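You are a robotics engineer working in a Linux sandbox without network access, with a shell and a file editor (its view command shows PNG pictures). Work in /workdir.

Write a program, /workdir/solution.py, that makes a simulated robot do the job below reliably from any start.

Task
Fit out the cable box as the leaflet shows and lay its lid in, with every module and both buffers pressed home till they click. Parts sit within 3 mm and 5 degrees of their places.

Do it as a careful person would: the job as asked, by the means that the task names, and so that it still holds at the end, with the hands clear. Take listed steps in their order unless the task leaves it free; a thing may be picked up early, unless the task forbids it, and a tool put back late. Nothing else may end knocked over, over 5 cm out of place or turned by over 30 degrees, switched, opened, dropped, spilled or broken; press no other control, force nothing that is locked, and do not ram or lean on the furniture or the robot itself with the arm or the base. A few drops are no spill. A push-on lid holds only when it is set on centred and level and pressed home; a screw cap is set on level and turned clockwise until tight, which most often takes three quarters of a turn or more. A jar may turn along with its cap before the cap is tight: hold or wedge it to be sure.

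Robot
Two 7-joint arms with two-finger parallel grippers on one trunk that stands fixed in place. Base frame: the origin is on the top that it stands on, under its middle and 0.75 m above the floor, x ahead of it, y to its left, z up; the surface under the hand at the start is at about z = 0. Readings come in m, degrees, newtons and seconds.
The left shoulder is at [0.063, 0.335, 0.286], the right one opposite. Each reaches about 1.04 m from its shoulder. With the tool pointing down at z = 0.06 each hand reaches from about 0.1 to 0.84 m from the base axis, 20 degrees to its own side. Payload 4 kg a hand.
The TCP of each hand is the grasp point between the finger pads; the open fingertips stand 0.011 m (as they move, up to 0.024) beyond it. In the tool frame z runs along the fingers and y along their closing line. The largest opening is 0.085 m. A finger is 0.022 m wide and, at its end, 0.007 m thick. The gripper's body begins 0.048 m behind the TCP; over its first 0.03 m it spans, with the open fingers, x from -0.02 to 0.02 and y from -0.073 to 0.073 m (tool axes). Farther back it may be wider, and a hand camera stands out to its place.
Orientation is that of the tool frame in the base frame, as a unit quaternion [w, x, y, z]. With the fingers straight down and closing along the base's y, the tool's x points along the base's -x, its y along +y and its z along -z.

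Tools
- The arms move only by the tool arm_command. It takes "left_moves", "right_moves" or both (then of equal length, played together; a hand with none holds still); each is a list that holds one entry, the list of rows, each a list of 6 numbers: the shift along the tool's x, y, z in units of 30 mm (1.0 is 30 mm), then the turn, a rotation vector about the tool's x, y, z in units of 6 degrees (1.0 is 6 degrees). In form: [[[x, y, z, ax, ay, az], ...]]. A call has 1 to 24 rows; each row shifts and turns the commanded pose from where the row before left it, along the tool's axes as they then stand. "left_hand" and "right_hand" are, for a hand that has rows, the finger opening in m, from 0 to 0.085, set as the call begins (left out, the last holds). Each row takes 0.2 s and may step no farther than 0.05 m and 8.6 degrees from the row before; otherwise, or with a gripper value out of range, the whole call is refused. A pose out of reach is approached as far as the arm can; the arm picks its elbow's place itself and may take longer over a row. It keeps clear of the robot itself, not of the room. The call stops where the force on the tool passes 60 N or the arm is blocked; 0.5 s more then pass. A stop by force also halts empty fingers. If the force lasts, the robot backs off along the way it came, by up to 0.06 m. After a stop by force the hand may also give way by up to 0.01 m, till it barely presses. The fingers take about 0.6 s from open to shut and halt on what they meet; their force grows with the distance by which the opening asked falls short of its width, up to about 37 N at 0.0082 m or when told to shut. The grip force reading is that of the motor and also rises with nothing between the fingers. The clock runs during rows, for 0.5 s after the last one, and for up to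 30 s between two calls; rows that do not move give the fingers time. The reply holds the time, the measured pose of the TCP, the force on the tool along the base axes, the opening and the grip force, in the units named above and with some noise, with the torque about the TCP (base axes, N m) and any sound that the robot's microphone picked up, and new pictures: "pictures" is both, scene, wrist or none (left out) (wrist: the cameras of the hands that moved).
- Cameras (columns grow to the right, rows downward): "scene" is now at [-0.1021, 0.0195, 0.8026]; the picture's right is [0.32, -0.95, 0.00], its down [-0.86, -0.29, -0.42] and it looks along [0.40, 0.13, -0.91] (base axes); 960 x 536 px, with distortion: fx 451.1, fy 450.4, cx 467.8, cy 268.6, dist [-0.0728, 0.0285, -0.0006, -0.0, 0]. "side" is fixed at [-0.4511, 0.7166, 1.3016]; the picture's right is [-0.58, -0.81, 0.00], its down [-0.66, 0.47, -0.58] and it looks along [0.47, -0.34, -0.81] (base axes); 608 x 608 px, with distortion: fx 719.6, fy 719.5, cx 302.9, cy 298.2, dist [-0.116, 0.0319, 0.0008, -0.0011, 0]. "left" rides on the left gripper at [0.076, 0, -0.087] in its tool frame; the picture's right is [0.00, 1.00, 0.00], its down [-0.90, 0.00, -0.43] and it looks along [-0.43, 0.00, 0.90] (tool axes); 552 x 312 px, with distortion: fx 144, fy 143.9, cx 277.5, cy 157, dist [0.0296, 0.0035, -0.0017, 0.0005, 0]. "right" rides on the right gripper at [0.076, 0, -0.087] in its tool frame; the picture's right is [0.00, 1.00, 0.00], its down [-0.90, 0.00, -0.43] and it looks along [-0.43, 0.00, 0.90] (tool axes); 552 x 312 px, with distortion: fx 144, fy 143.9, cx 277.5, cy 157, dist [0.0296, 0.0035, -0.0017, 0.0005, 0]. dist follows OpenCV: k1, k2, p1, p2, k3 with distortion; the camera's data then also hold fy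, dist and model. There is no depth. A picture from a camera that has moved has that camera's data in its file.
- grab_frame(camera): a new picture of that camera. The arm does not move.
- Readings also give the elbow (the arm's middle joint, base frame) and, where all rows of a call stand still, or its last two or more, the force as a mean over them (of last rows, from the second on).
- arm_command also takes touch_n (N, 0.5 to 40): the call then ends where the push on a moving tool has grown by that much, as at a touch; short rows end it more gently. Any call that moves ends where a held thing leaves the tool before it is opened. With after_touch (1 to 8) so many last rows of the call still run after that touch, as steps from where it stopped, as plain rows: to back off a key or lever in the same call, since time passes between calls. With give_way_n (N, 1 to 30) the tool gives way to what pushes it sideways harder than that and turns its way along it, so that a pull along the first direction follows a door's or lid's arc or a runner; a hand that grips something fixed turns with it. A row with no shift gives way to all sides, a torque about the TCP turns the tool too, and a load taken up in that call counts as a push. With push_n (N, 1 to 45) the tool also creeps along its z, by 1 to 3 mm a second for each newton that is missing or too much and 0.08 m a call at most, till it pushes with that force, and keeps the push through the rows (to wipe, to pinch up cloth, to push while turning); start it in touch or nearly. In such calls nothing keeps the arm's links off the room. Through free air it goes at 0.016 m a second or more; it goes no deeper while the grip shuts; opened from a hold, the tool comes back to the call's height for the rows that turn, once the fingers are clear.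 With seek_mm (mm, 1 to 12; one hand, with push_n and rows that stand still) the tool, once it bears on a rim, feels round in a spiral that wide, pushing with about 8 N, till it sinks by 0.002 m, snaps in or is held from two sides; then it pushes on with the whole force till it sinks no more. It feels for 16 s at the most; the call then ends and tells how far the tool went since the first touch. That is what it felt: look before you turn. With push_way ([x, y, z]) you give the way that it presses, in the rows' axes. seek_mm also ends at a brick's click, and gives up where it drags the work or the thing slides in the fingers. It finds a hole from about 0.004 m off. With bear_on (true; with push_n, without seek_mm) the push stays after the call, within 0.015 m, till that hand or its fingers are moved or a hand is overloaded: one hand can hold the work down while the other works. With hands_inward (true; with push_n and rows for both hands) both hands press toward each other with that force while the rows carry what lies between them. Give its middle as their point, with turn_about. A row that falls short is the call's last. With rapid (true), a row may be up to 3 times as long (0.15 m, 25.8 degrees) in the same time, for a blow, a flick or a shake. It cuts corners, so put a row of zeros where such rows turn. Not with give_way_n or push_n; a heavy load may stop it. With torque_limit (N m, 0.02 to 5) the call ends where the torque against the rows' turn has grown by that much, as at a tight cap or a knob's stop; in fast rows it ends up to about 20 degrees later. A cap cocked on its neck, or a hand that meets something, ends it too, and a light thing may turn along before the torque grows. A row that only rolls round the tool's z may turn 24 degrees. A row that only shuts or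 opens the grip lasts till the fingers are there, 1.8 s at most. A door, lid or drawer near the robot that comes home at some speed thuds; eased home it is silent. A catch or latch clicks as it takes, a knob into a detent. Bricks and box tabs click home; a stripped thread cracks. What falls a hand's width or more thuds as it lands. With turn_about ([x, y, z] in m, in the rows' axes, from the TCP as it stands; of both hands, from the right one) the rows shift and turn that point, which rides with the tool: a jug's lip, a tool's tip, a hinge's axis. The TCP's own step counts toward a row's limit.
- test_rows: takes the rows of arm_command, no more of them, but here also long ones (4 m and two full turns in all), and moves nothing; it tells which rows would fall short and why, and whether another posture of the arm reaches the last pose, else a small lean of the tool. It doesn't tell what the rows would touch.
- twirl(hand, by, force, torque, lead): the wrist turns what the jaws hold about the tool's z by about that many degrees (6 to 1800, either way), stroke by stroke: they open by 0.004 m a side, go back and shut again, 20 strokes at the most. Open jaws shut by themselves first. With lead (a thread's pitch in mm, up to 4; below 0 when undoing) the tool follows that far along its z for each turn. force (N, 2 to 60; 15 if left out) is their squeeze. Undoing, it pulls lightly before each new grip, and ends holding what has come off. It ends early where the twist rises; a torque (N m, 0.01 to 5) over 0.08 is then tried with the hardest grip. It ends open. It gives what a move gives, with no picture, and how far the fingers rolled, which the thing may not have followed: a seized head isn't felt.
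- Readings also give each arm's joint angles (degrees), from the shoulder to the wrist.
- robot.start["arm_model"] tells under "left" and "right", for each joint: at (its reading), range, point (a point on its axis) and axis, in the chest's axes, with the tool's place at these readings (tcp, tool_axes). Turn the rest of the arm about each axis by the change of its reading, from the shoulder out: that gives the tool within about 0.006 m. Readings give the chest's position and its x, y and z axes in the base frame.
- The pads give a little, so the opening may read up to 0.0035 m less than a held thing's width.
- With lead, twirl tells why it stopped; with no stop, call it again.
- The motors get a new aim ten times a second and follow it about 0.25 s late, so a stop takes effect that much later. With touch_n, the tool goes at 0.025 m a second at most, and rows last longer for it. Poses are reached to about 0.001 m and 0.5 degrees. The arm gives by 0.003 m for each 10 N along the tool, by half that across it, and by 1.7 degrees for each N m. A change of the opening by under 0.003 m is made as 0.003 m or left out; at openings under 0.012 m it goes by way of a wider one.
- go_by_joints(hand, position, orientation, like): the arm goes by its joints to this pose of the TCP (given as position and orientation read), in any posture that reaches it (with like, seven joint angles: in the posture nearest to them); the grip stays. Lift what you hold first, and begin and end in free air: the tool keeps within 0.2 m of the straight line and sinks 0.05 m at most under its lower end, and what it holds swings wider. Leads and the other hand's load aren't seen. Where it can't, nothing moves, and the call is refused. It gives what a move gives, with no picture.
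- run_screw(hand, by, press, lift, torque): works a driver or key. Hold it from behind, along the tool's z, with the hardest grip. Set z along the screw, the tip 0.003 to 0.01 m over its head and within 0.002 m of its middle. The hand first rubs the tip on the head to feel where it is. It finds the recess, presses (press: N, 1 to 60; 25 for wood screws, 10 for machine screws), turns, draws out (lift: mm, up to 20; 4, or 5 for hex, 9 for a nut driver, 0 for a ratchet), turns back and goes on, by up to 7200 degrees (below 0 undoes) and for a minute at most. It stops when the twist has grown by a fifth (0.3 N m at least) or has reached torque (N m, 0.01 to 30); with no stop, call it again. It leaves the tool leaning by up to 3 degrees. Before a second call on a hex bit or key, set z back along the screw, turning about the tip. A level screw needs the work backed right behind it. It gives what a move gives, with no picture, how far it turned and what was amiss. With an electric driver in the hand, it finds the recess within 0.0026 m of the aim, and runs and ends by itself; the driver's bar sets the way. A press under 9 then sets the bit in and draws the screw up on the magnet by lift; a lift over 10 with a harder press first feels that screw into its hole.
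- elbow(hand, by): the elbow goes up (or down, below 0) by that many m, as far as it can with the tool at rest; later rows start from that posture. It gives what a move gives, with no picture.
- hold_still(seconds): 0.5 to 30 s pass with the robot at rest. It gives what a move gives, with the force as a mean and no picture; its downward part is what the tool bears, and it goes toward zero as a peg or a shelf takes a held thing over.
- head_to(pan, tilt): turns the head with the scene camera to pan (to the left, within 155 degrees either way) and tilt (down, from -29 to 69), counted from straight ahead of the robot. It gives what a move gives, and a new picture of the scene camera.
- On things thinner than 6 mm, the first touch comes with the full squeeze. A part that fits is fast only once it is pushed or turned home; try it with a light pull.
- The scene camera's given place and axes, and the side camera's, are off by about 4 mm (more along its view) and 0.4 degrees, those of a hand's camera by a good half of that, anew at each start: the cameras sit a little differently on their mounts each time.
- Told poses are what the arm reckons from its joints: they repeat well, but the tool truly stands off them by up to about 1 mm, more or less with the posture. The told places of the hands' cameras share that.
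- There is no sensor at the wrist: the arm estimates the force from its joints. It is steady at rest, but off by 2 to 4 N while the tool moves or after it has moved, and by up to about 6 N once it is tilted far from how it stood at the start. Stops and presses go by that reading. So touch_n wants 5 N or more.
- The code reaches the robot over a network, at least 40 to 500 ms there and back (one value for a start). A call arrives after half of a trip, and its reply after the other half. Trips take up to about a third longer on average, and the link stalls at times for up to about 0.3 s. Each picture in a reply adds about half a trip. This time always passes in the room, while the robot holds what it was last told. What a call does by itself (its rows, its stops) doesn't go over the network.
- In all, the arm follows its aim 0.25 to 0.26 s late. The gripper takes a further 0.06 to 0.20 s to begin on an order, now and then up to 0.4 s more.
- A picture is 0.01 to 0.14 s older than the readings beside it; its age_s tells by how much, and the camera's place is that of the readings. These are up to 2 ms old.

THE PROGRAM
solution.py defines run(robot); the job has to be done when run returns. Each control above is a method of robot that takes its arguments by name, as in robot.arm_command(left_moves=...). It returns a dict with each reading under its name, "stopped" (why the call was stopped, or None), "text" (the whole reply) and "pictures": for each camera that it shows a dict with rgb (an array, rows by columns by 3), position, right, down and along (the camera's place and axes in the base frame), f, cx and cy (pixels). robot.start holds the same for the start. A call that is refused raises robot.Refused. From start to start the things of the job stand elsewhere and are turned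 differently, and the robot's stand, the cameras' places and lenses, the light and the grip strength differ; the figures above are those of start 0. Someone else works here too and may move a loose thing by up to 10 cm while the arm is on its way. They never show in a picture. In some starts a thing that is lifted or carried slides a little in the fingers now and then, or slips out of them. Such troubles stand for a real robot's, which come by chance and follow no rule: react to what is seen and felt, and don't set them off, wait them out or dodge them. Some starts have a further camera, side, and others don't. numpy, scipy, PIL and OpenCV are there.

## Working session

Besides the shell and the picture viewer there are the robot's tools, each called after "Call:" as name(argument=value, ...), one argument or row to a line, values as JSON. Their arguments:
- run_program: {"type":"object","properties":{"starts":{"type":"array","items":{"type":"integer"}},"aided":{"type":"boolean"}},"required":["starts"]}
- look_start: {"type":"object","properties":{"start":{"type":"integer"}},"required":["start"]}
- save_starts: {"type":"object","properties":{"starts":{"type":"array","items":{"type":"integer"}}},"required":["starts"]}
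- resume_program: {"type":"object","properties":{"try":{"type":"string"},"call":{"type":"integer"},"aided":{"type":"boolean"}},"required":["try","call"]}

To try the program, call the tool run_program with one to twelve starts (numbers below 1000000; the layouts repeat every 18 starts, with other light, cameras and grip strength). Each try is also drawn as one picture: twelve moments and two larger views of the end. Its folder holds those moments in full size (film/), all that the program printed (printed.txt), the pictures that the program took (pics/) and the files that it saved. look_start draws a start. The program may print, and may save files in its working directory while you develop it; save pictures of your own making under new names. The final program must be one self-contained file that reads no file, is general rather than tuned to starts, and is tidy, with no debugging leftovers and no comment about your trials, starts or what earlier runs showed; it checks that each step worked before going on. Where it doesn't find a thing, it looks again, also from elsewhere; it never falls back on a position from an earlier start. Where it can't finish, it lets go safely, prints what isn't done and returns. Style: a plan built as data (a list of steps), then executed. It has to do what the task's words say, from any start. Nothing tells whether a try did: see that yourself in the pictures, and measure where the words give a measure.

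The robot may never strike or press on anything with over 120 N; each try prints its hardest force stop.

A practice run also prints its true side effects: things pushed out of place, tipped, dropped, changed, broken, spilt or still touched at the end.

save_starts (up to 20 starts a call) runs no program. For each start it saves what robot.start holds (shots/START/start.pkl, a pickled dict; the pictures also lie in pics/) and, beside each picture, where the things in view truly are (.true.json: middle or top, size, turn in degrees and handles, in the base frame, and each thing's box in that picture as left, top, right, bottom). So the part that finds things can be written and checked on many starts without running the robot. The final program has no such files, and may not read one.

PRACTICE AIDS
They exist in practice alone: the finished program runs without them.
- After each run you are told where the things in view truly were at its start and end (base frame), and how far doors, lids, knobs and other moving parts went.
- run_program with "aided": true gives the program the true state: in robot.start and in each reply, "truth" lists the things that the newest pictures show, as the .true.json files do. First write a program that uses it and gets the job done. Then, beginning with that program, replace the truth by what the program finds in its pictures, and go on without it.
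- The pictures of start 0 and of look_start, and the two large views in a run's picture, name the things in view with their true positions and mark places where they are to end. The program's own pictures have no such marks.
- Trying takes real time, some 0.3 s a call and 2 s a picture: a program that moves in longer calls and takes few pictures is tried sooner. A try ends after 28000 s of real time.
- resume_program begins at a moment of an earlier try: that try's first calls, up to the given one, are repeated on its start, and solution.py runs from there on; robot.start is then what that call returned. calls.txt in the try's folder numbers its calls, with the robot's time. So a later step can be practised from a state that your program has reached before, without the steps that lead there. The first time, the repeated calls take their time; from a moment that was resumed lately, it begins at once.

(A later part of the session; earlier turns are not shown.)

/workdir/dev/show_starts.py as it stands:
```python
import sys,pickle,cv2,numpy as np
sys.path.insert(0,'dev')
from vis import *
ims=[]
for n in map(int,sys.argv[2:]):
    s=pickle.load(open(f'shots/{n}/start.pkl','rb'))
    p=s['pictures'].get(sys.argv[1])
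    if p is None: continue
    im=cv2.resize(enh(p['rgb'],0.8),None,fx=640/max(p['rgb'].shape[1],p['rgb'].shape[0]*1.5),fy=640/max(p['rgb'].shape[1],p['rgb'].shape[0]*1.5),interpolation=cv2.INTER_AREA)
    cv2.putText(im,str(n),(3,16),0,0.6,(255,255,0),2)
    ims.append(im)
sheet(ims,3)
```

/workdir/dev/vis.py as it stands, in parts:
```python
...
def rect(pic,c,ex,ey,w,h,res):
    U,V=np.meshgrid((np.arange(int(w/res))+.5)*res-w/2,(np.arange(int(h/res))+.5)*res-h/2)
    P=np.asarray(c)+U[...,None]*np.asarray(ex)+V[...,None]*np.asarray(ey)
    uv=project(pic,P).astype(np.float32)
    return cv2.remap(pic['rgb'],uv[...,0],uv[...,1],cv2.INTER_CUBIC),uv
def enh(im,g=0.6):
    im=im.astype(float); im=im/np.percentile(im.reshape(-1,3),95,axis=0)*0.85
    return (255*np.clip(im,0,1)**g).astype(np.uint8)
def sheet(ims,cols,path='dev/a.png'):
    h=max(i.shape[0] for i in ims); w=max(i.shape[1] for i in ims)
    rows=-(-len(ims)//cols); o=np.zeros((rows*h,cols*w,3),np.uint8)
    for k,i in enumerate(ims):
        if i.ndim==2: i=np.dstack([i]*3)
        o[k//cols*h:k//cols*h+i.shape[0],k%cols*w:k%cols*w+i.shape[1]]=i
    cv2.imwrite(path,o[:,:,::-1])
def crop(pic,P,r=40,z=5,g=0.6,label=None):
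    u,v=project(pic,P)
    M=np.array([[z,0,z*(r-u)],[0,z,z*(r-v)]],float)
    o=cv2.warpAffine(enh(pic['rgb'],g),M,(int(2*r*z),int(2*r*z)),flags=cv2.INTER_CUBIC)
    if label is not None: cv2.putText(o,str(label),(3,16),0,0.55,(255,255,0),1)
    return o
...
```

View /workdir/dev/a.png

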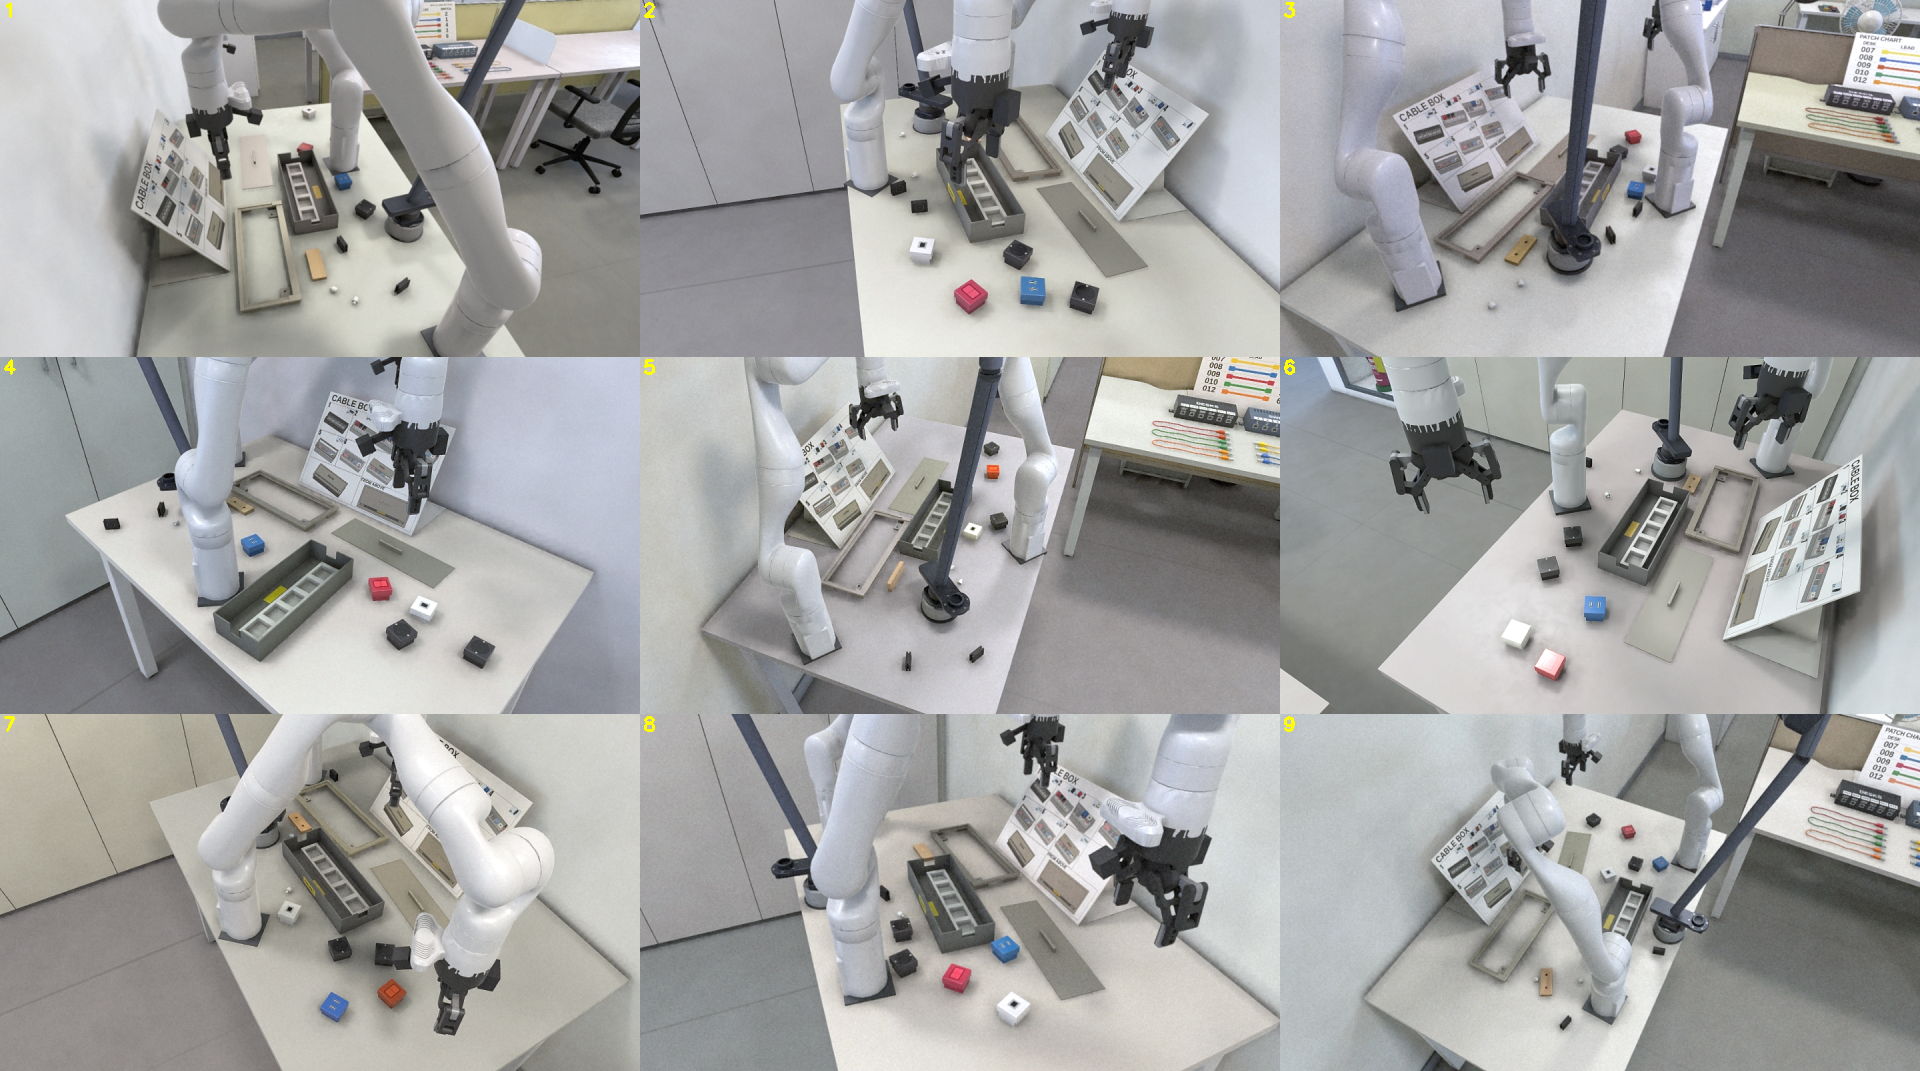

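```bash
cd /workdir && python dev/show_starts.py scene 10 11 12 13 14 15 16 17 18 && python - <<'E'
import pickle,json,numpy as np,os
for n in list(range(21))+[22,27,36,37,38]:
    s=pickle.load(open(f'shots/{n}/start.pkl','rb'))
    f=f'shots/{n}/pics/000_scene.true.json'
    L=None
    import glob
    for f in glob.glob(f'shots/{n}/pics/*.true.json'):
        t=json.load(open(f)); t=t if isinstance(t,list) else t.get('things',t)
        for x in t:
            if 'leaflet' in x['name']: L=(x['centre'],x['yaw'])
    print(n,list(s['pictures']),np.round(s['left_position'],2),np.round(s['right_position'],2),L,'head pan, tilt' in s, s['pictures']['scene']['rgb'].shape)
E
```

```text
0 ['scene', 'right', 'left', 'side'] [0.42 0.44 0.26] [0.38 0.03 0.3 ] ([0.544, 0.168, 0.132], -87.0) True (536, 960, 3)
1 ['scene', 'right', 'left', 'side'] [ 0.45 -0.09  0.28] [ 0.44 -0.61  0.25] None False (536, 960, 3)
2 ['scene', 'right', 'left', 'side'] [ 0.54 -0.02  0.29] [ 0.5  -0.52  0.31] ([0.552, 0.087, 0.132], -40.0) False (536, 960, 3)
3 ['scene', 'right', 'left', 'side'] [ 0.37 -0.04  0.26] [ 0.47 -0.55  0.3 ] ([0.479, 0.105, 0.123], -50.0) False (536, 960, 3)
4 ['scene', 'right', 'left', 'side'] [ 0.54 -0.05  0.31] [ 0.43 -0.45  0.29] ([0.493, 0.044, 0.124], -49.0) False (536, 960, 3)
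5 ['scene', 'right', 'left', 'side'] [ 0.38 -0.02  0.34] [ 0.44 -0.45  0.25] ([0.552, 0.065, 0.126], -49.0) False (536, 960, 3)
6 ['scene', 'right', 'left', 'side'] [ 0.38 -0.02  0.33] [ 0.42 -0.58  0.34] ([0.496, 0.086, 0.123], -42.0) False (536, 960, 3)
7 ['scene', 'right', 'left', 'side'] [ 0.37 -0.05  0.27] [ 0.51 -0.57  0.24] ([0.506, 0.106, 0.131], -47.0) False (536, 960, 3)
8 ['scene', 'right', 'left', 'side'] [ 0.54 -0.06  0.29] [ 0.43 -0.62  0.3 ] None False (536, 960, 3)
9 ['scene', 'right', 'left', 'side'] [0.44 0.15 0.26] [ 0.49 -0.23  0.3 ] ([0.647, 0.086, 0.125], -86.0) False (536, 960, 3)
10 ['scene', 'right', 'left', 'side'] [ 0.37 -0.06  0.24] [ 0.41 -0.63  0.28] None False (536, 960, 3)
11 ['scene', 'right', 'left', 'side'] [ 0.45 -0.07  0.35] [ 0.48 -0.58  0.25] ([0.522, 0.126, 0.124], -49.0) False (536, 960, 3)
12 ['scene', 'right', 'left', 'side'] [ 0.54 -0.    0.31] [ 0.37 -0.56  0.32] ([0.516, 0.119, 0.126], -39.0) False (536, 960, 3)
13 ['scene', 'right', 'left', 'side'] [0.36 0.09 0.35] [ 0.51 -0.35  0.28] None False (536, 960, 3)
14 ['scene', 'right', 'left', 'side'] [0.51 0.54 0.25] [ 0.38 -0.01  0.3 ] ([0.624, 0.074, 0.131], -97.0) False (536, 960, 3)
15 ['scene', 'right', 'left', 'side'] [ 0.54 -0.03  0.31] [ 0.36 -0.53  0.34] ([0.537, 0.059, 0.129], -44.0) False (536, 960, 3)
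16 ['scene', 'right', 'left', 'side'] [0.52 0.16 0.25] [ 0.49 -0.23  0.28] None False (536, 960, 3)
17 ['scene', 'right', 'left', 'side'] [ 0.37 -0.06  0.28] [ 0.49 -0.57  0.27] ([0.486, 0.122, 0.127], -40.0) False (536, 960, 3)
18 ['scene', 'right', 'left', 'side'] [0.47 0.59 0.26] [0.38 0.01 0.33] ([0.544, 0.168, 0.132], -87.0) False (536, 960, 3)
19 ['scene', 'right', 'left', 'side'] [ 0.54 -0.02  0.31] [ 0.46 -0.59  0.24] None False (536, 960, 3)
20 ['scene', 'right', 'left', 'side'] [ 0.37 -0.03  0.26] [ 0.35 -0.49  0.35] ([0.552, 0.087, 0.132], -40.0) False (536, 960, 3)
22 ['scene', 'right', 'left', 'side'] [ 0.37 -0.05  0.25] [ 0.43 -0.62  0.29] ([0.493, 0.044, 0.124], -49.0) False (536, 960, 3)
27 ['scene', 'right', 'left', 'side'] [0.43 0.16 0.29] [ 0.43 -0.16  0.31] ([0.647, 0.086, 0.125], -86.0) False (536, 960, 3)
36 ['scene', 'right', 'left', 'side'] [0.48 0.58 0.28] [0.37 0.05 0.35] ([0.544, 0.168, 0.132], -87.0) False (536, 960, 3)
37 ['scene', 'right', 'left', 'side'] [ 0.45 -0.08  0.35] [ 0.46 -0.63  0.25] None False (536, 960, 3)
38 ['scene', 'right', 'left', 'side'] [ 0.54 -0.07  0.3 ] [ 0.39 -0.57  0.31] ([0.552, 0.087, 0.132], -40.0) False (536, 960, 3)
```

View /workdir/dev/a.png

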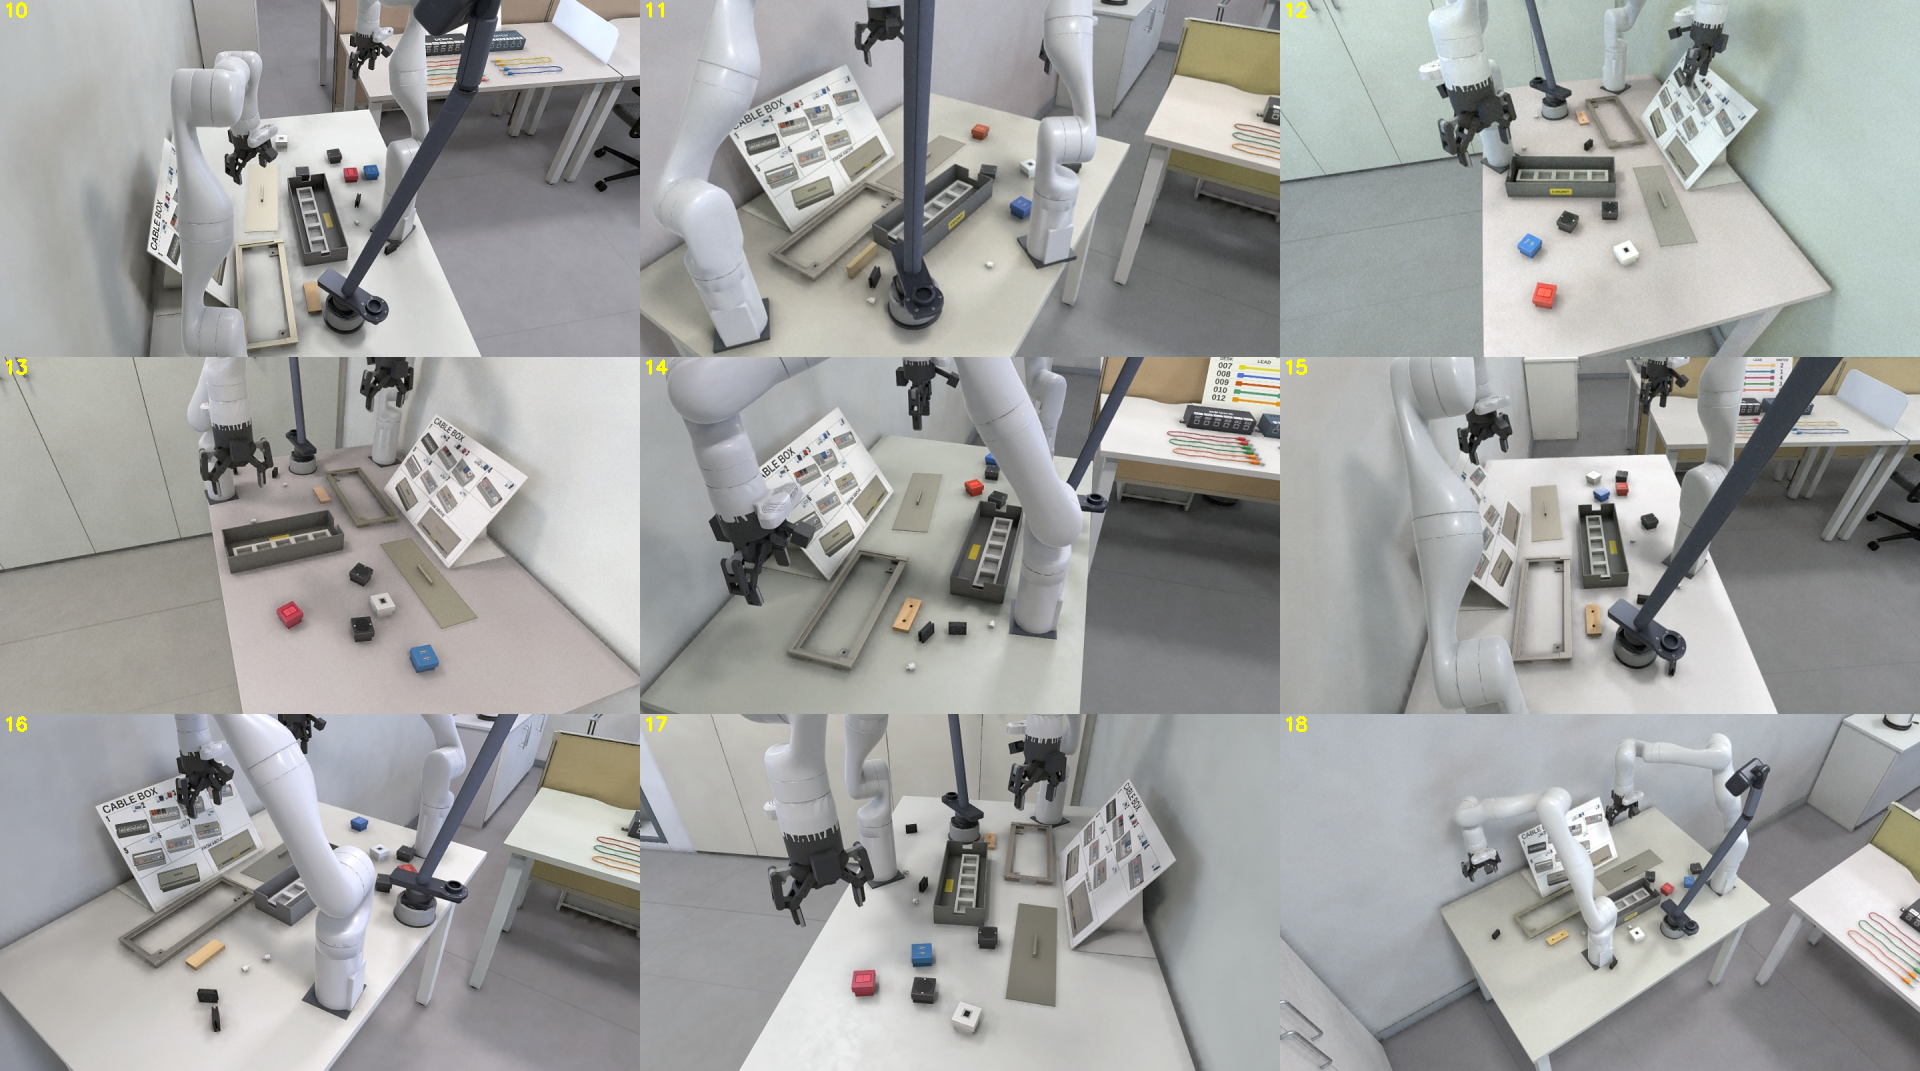

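```bash
cd /workdir && python - <<'E'
import sys,pickle,cv2,numpy as np
sys.path.insert(0,'dev')
from vis import *
ims=[]
for n in (0,1,10,15):
    s=pickle.load(open(f'shots/{n}/start.pkl','rb'))
    for c in ('left','right','side'):
        im=enh(s['pictures'][c]['rgb'],0.8)
        if c=='side': im=cv2.resize(im,(312,312),interpolation=cv2.INTER_AREA)
        cv2.putText(im,f'{n} {c}',(3,16),0,0.6,(255,255,0),2); ims.append(im)
sheet(ims,3)
print({k:v for k,v in s['pictures']['left'].items() if k!='rgb'}); print([k for k in s])
E
```

```text
{'position': array([ 0.4667, -0.0324,  0.3948]), 'right': array([-0.0015,  1.    , -0.0011]), 'down': array([0.9025, 0.0018, 0.4309]), 'along': array([ 4.309e-01, -3.000e-04, -9.025e-01]), 'f': 144.0, 'cx': 277.5, 'cy': 157.0, 'fy': 143.9, 'dist': array([ 0.0296,  0.0035, -0.0017,  0.0005,  0.    ]), 'model': 'radial', 'age_s': 0.022}
['stopped', 'text', 't', 'left_position', 'left_orientation', 'left_ft_force', 'left_torque', 'left_grip_width', 'left_grip_force', 'left_joint angles', 'left_elbow', 'right_position', 'right_orientation', 'right_ft_force', 'right_torque', 'right_grip_width', 'right_grip_force', 'right_joint angles', 'right_elbow', 'chest position', 'chest axes', 'pictures', 'arm_model']
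```

View /workdir/dev/a.png

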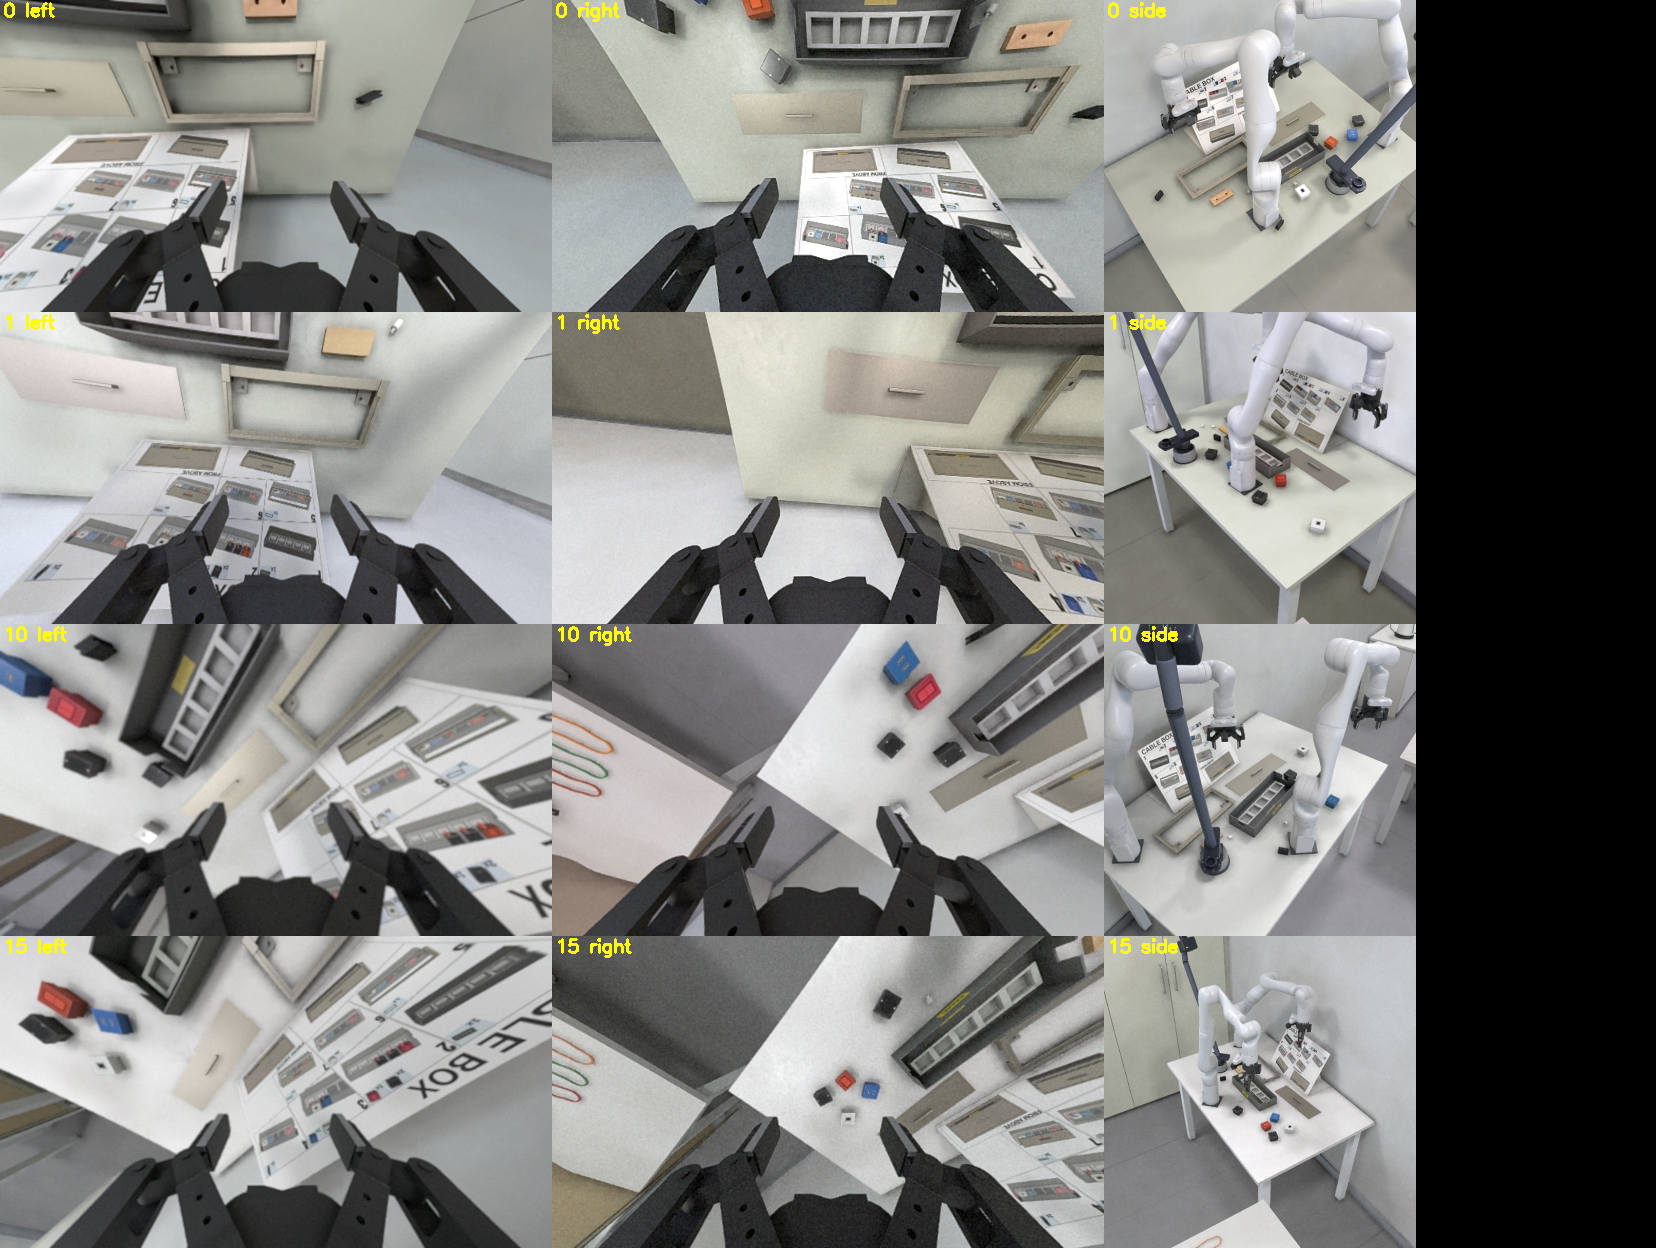

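```bash
cd /workdir
cat > dev/truth.py <<'E'
import json,glob,pickle
def start(n): return pickle.load(open(f'/workdir/shots/{n}/start.pkl','rb'))
def truth(n):
    out={}
    for f in glob.glob(f'/workdir/shots/{n}/pics/*.true.json'):
        t=json.load(open(f)); t=t if isinstance(t,list) else t.get('things',t)
        for x in t: out[(x['name'],tuple(x['centre']))]=x
    return list(out.values())
ALL=list(range(21))+[22,27,36,37,38]
E
python - <<'E'
import sys; sys.path.insert(0,'dev')
from vis import *; from truth import *
print(start(0)['arm_model']['left']['range']); print(truth(0)[0])
ims=[];acc=[]
for n in ALL:
    L=[x for x in truth(n) if 'leaflet' in x['name']]
    if not L: continue
    c=np.array(L[0]['centre']); a=np.radians(L[0]['yaw']); ex=np.array([np.cos(a),np.sin(a),0]); ey=np.array([-np.sin(a),np.cos(a),0])
    up=ey*np.cos(np.radians(60))+np.array([0,0,1])*np.sin(np.radians(60)); mid=c-0.021*ey+[0,0,0.002]
    for cam in('scene','side'):
        p=start(n)['pictures'][cam]; nrm=np.cross(ex,up); d=p['position']-mid
        if d@nrm/np.linalg.norm(d)>0.6:
            im,_=rect(p,mid,ex,-up,0.46,0.34,0.0005); im=im/np.percentile(im,80,axis=(0,1))*220; acc.append(im)
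m=np.clip(np.median(acc,0),0,255).astype(np.uint8); print(len(acc))
for x in range(-200,201,50): cv2.putText(m,str(x),(int((x+230)*2)-12,12),0,0.4,(255,0,0),1); cv2.line(m,(int((x+230)*2),14),(int((x+230)*2),24),(255,0,0))
for y in range(-150,151,50): cv2.putText(m,str(y),(0,int((170-y)*2)+4),0,0.4,(255,0,0),1)
ims=[m]
for n,cam in((4,'scene'),(14,'scene'),(6,'scene')):
    F=[x for x in truth(n) if 'frame' in x['name']][0]
    ims.append(crop(start(n)['pictures'][cam],F['centre'],r=85,z=4))
sheet(ims,2)
E
```

```text
[[-175.0, 175.0], [-126.0, 126.0], [-175.0, 175.0], [2.0, 145.0], [-175.0, 175.0], [-117.0, 117.0], [-175.0, 175.0]]
{'name': 'cable box', 'centre': [0.196, 0.121, 0.029], 'size': [0.32, 0.125, 0.058], 'yaw': -90.0, 'tilt': 0, 'foot_top_z': [0.0, 0.058], 'box': [-43, -27, 192, 31]}
29
```

View /workdir/dev/a.png

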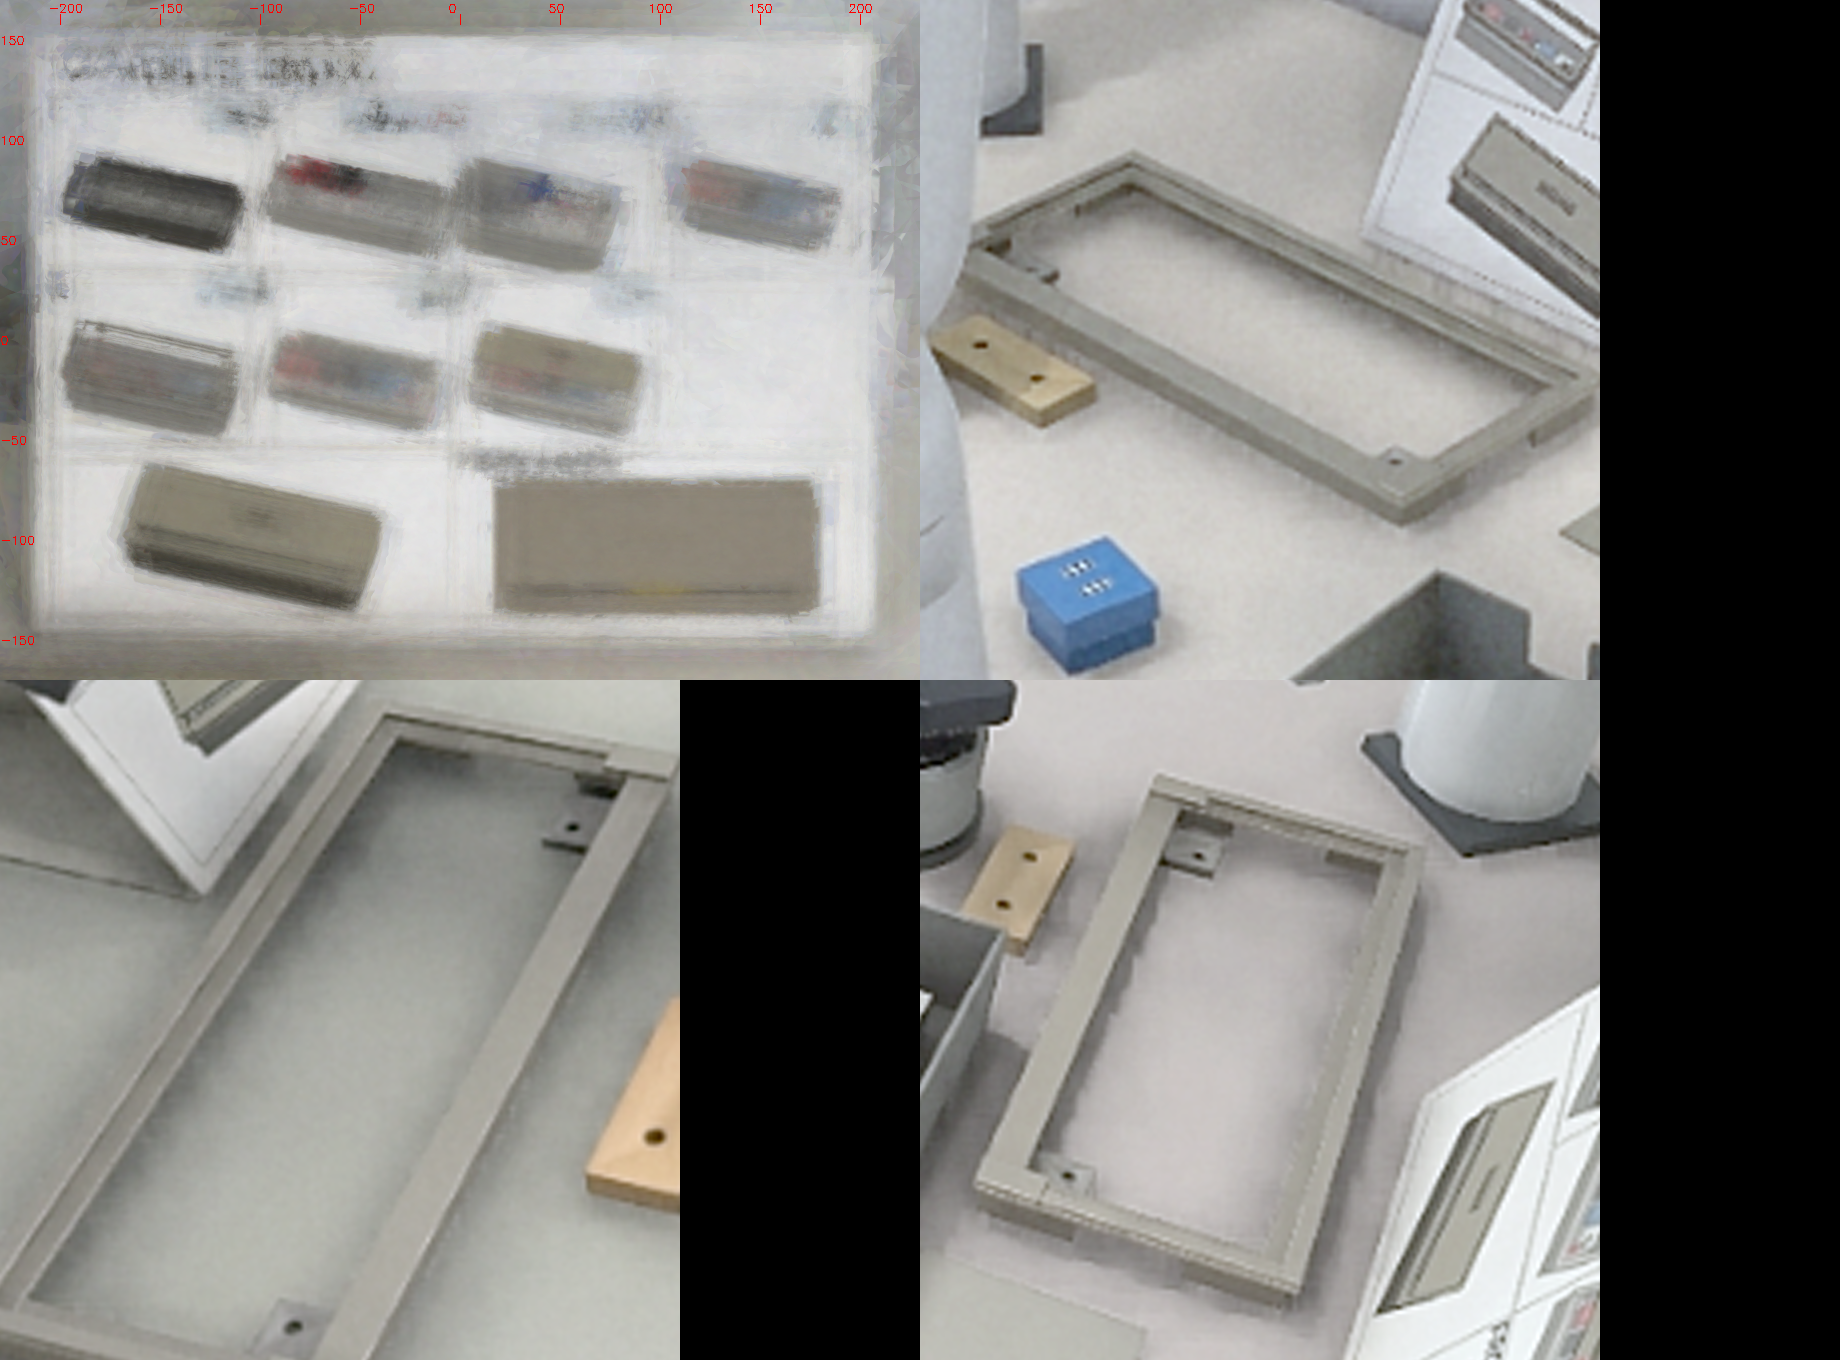

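```bash
cd /workdir && cat dev/exp3.py | tail -60; cat dev/lg.sh; grep -h -n -B3 "left the tool" runs/012_*/log.txt | cut -c1-150
```

```text
        b.say('gj',like[0].round(1),b.last[h+'_joint angles'],b.last[h+'_position'],round(b.last['t']-t,1),b.last['stopped'],b.extra())
def tip(w): return -0.033+np.sqrt(0.05715**2-(w/2-0.0055)**2)
class X(B):
    def say(s,*a): print(*a,file=s.log,flush=True)
    def truth(s,*names):
        r=s.snap('scene')
        for t in r['truth']:
            if any(n in t['name'] for n in names): s.say('  T',t['name'],t['centre'],t['yaw'],t['tilt'],t['foot_top_z'])
    def rep(s,h,what):
        l=s.last; s.say('  R',what,l[h+'_position'],l[h+'_ft_force'],l[h+'_torque'],l[h+'_grip_width'],l[h+'_grip_force'],l['t'],s.extra())
    def still(s,h,n=3,grip=None,**kw):
        if grip is not None: kw[h+'_hand']=grip
        s.last=s.r.arm_command(**{h+'_moves':[[[0.]*6]*n]},**kw)
        if 'push_n' in kw: s.cmd[h]=(s.pose(h)[0],s.cmd[h][1])
    def best(s,h,p,yaws):
        d=s.r.start
        if not hasattr(s,'C'): s.C={k:Chain(d['arm_model'][k],pose(d['chest position'],np.transpose(d['chest axes']))) for k in HANDS}
        q,sl=s.C[h].solve([pose(p,Rz(y)@DOWN) for y in yaws]); return yaws[np.abs(q[:,6]).argmin()]
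    def pick(s,h,x,y,yaw,z,w,op,grip=0.0):
        yaw=s.best(h,[x,y,0.1],[yaw,yaw+180]); R=Rz(yaw)@DOWN
        s.gj(h,[x,y,0.2],R); s.move(h,[x,y,z+0.05],R,grip=op); s.move(h,[x,y,z+tip(w)],R,step=0.01,still=1); s.still(h,2,grip=grip); s.rep(h,'gripped')
        s.move(h,[x,y,0.2],R,step=0.025,still=2); s.rep(h,'lifted'); s.snap(h,'held')
BOX=pose([0.1958,0.1214,0],Rz(-90.4))
def grasp(a,u0,w0=-0.0055,flip=False):
    s,c=np.sin(np.radians(a)),np.cos(np.radians(a))
    z=-np.array([c,0,s]); x=np.array([s,0,-c])
    p=np.array([w0,0,0.006+u0])+x*0.011-z*0.0241
    if flip: x=-x
    return pose(p,np.c_[x,np.cross(z,x),z])
def run(robot):
    b=X(robot); h='right'
    def mv(T,**k): return b.move(h,T[:3,3],T[:3,:3],**k)
    def gj(T,**k): return b.gj(h,T[:3,3],T[:3,:3],**k)
    b.pick(h,0.430,-0.2995,-175,0.0015,0.013,0.026); R0=Rz(85)@b.cmd[h][1]
    b.gj(h,[0.43,-0.3,0.2],R0); b.move(h,[0.43,-0.3,0.04],R0); b.move(h,[0.43,-0.3,0.02],R0,step=0.002,touch_n=5); b.rep(h,'down'); b.still(h,2,grip=0.026); b.move(h,[0.43,-0.3,0.05],R0,step=0.01)
    for d in ((0.03,0),(0.076,0),(0.11,0),(0.05,0.04),(0.05,-0.04)):
        b.move(h,np.array([0.43,-0.3,0.04])-R0[:,0]*d[0]+R0[:,1]*d[1],R0,still=2); b.snap(h,'laid')
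    b.truth('lid buffer'); b.move(h,[0.43,-0.3,0.2],R0)
    hd=np.array([0,-1.,0]); up=np.array([0,0,1.])
    BUF=pose(np.array([0.43,-0.3,0.0063])-hd*0.009,np.c_[up,np.cross(hd,up),hd])
    G=grasp(57,0.010)
    gj(raised(BUF@G,0.12)); mv(raised(BUF@G,0.02),step=0.02); mv(raised(BUF@G,-0.004),step=0.002,touch_n=5); b.rep(h,'table %s'%(BUF@G)[:3,3]); 
    mv(BUF@G,still=2); b.still(h,2,grip=0); b.rep(h,'grip'); mv(raised(BUF@G,0.15),step=0.02,still=1); b.snap(h,'held'); b.truth('lid buffer'); b.say(raised(BUF,.15)@[0,0,0.009,1])
    F=pose([0.195,0.1217,0.043],Rz(-90.7))
    GOAL=F@shift(0.130,-0.035,0.0)@turn(z=90)
    gj(raised(GOAL@G,0.12)); mv(raised(GOAL@G,0.015),step=0.02,still=2); b.snap(h,'over'); b.truth('lid buffer'); b.say(raised(GOAL,.015)@[0,0,0.009,1]); b.say('goal',(GOAL@G)[:3,3])
    mv(raised(GOAL@G,-0.004),step=0.001,touch_n=5); b.rep(h,'touch'); b.snap(h,'touch'); b.truth('lid buffer')
    way=(b.cmd[h][1].T@[0,0,-1.]).tolist()
    b.still(h,3,push_n=10,seek_mm=3,push_way=way); b.rep(h,'seek'); b.snap(h,'seek'); b.truth('lid buffer','frame')
    b.still(h,2,grip=0.022); b.rep(h,'open'); mv(raised(GOAL@G,0.12),step=0.02); b.truth('lid buffer')
    p=GOAL[:3,3]; R=Rz(-0.7)@DOWN
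    b.gj(h,p+[0.05,0,0.2],Rz(180)@R); R=b.cmd[h][1]; b.move(h,p+[0,0,0.1],R,grip=0); b.move(h,p+[0,0,0.056],R,step=0.02,still=2); b.snap(h,'press')
    b.move(h,p+[0,0,0.035],R,step=0.001,touch_n=5); b.rep(h,'touch')
    b.move(h,p+[0,0,0.02],R,step=0.0012,touch_n=25); b.rep(h,'press'); b.truth('lid buffer','frame')
    b.move(h,p+[0,0,0.2],R)
    b.pick(h,0.3665,-0.0494,-88.8,0.005,0.006,0.025); b.truth('flap lid')
    p=carry(F,[0,0.010,0.018]); R=Rz(-1.9)@b.cmd[h][1]
    b.move(h,p+[0,0,0.14],R); b.move(h,p+[0,0,0.029+0.015],R,step=0.02,still=2); b.snap(h,'lidover'); b.move(h,p+[0,0,0.029-0.005],R,step=0.001,touch_n=5); b.rep(h,'touch'); b.truth('flap lid')
    b.still(h,2,grip=0.025); b.move(h,p+[0,0,0.14],R,step=0.02); b.truth('flap lid','frame'); b.still(h,3,grip=0.085); b.snap(h,'done')
    b.save()
d=$(ls -d runs/* | tail -1); grep -vE "^move.*None|^gj.*None|leaflet" $d/log.txt | sed 's/the force on the tool changed by as much as was asked; the commanded pose now lies on the row.s line, as far along as the tool got/TOUCH/g' | grep -v "^move.*TOUCH" | cut -c1-420
25-move right [ 0.606 -0.403  0.035] err [-0.1 -0.2 -0.3] [0.36 0.03 0.35] None [-6.6, 49.7, 1.8, 83.2, -1.5, 47.3, -16.8] [-0.8, 1.0, 0.5] 0.0605 45.
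26-move right [ 0.606 -0.403  0.14 ] err [-0.6 -0.2  0.8] [0.36 0.03 0.35] None [-6.4, 41.0, 2.2, 78.2, -1.3, 60.9, -16.9] [-0.7, -1.7, 0.0] 0.0451 49
27-move right [ 0.606 -0.253  0.14 ] err [-0.8 -0.2 -0.4] [0.36 0.03 0.35] None [9.4, 41.1, 2.4, 78.1, -1.5, 61.0, -32.5] [0.6, -1.2, 0.9] 0.0448 50.8
28:move right [ 0.606 -0.403  0.14 ] err [ 0.2 -1.2  0.9] [0.03 0.11 0.35] stopped in row 4 (right hand): the held thing left the tool; the commanded 
29:  carry 2 0.0451 0.0301 [-20.  10. 131.] 0 ['heard: thud', 'stopped in row 4 (right hand): the held thing left the tool; the commanded pose is now 
--
68-move right [ 0.584 -0.406  0.1  ] err [-1.2  0.5 -0.3] [0.14 0.08 0.04] None [-4.9, 41.6, 5.8, 86.0, -4.6, 52.8, -17.0] [0.4, -0.5, 0.6] 0.0605 119
69-move right [ 0.584 -0.407  0.1  ] err [-0.7 -0.2 -0.4] [ 0.14  0.08 -0.07] None [-5.1, 41.6, 5.8, 85.8, -4.7, 52.9, -16.8] [1.1, 0.1, 1.4] 0.0605 1
70-move right [ 0.584 -0.407  0.035] err [-1.  -0.2 -0.7] [ 0.14  0.08 -0.07] None [-5.4, 47.6, 5.2, 88.4, -5.4, 44.5, -16.3] [0.1, 0.5, 1.3] 0.0605 1
71:move right [ 0.584 -0.407  0.14 ] err [ -1.3   0.3 -13.3] [ 0.22 -0.06  0.04] stopped in row 4 (right hand): the held thing left the tool; the comm
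72-move right [ 0.584 -0.257  0.14 ] err [0.  0.  0.5] [ 0.3  -0.2   0.04] None [11.7, 38.5, 6.3, 83.3, -4.2, 58.5, -33.5] [-0.7, 0.1, 0.0] 0.0 127.5 
73-move right [ 0.584 -0.407  0.14 ] err [ 0.7  0.  -0.5] [-0.08  0.14  0.04] None [-4.9, 38.7, 6.2, 83.1, -4.6, 58.5, -16.7] [0.4, -0.7, 2.4] 0.0 129
74:  carry 7 0.0448 0.0 [  3.  -6. 130.] 0 ['stopped in row 4 (right hand): the held thing left the tool; the commanded pose is now the measured one']
--
5-  at hover 0.409 -0.421 [0.409, -0.421, 0.007]
6-move right [ 0.409 -0.421  0.1  ] err [-0.1 -0.2  0.6] [-0.11  0.12 -0.24] None [-16.0, 25.3, -1.4, 119.4, 0.8, 35.5, 9.9] [-0.4, -2.2, -0.4] 0.0605
7-move right [ 0.409 -0.421  0.033] err [ 0.4 -0.2  0.1] [-0.11  0.12 -0.24] None [-15.6, 34.7, -1.0, 122.4, 1.1, 23.1, 9.7] [-1.4, -2.2, 0.8] 0.0598 
8:move right [ 0.409 -0.421  0.14 ] err [-0.2 -0.2  0.6] [-0.23  0.01 -0.24] stopped in row 4 (right hand): the held thing left the tool; the commande
9-move right [ 0.409 -0.271  0.14 ] err [-0.6  0.4  0. ] [ 0.23 -0.01  0.22] None [6.2, 19.9, -4.3, 117.8, 2.4, 42.4, -15.8] [-0.2, -1.3, -0.4] 0.0 20
10-move right [ 0.409 -0.421  0.14 ] err [0. 0. 0.] [-0.11  0.    0.22] None [-16.0, 20.5, -1.4, 116.7, 0.5, 42.9, 10.5] [-1.6, -0.4, -0.6] 0.0 22.2 [
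11:  carry 0 0.0451 0.0 [  3.  -0. 133.] 0 ['heard: thud', 'stopped in row 4 (right hand): the held thing left the tool; the commanded pose is now the
--
43-move right [ 0.331 -0.504  0.04 ] err [-0.2  0.6 -0.3] [-0.09  0.13 -0.15] None [-30.4, 31.1, 3.3, 129.6, -5.2, 19.5, 18.0] [0.3, 1.2, -0.8] 0.0603
44-move right [ 0.331 -0.504  0.14 ] err [-0.7  1.   0.4] [ 0.02  0.11 -0.15] None [-28.2, 16.2, 5.8, 123.6, -2.5, 40.4, 15.5] [0.1, 0.1, -2.0] 0.0447
45-move right [ 0.331 -0.354  0.14 ] err [-1.2  0.7 -0.6] [-0.11  0.02 -0.15] None [-5.4, 11.0, -0.1, 131.6, -0.1, 37.4, -14.7] [1.1, -0.6, -1.8] 0.04
46:move right [ 0.331 -0.504  0.14 ] err [-0.3  0.3 -0.2] [-0.36 -0.05  0.08] stopped in row 4 (right hand): the held thing left the tool; the command
47:  carry 4 0.0447 0.0287 [-14. -39. 125.] 0 ['heard: thud', 'stopped in row 4 (right hand): the held thing left the tool; the commanded pose is now 
```

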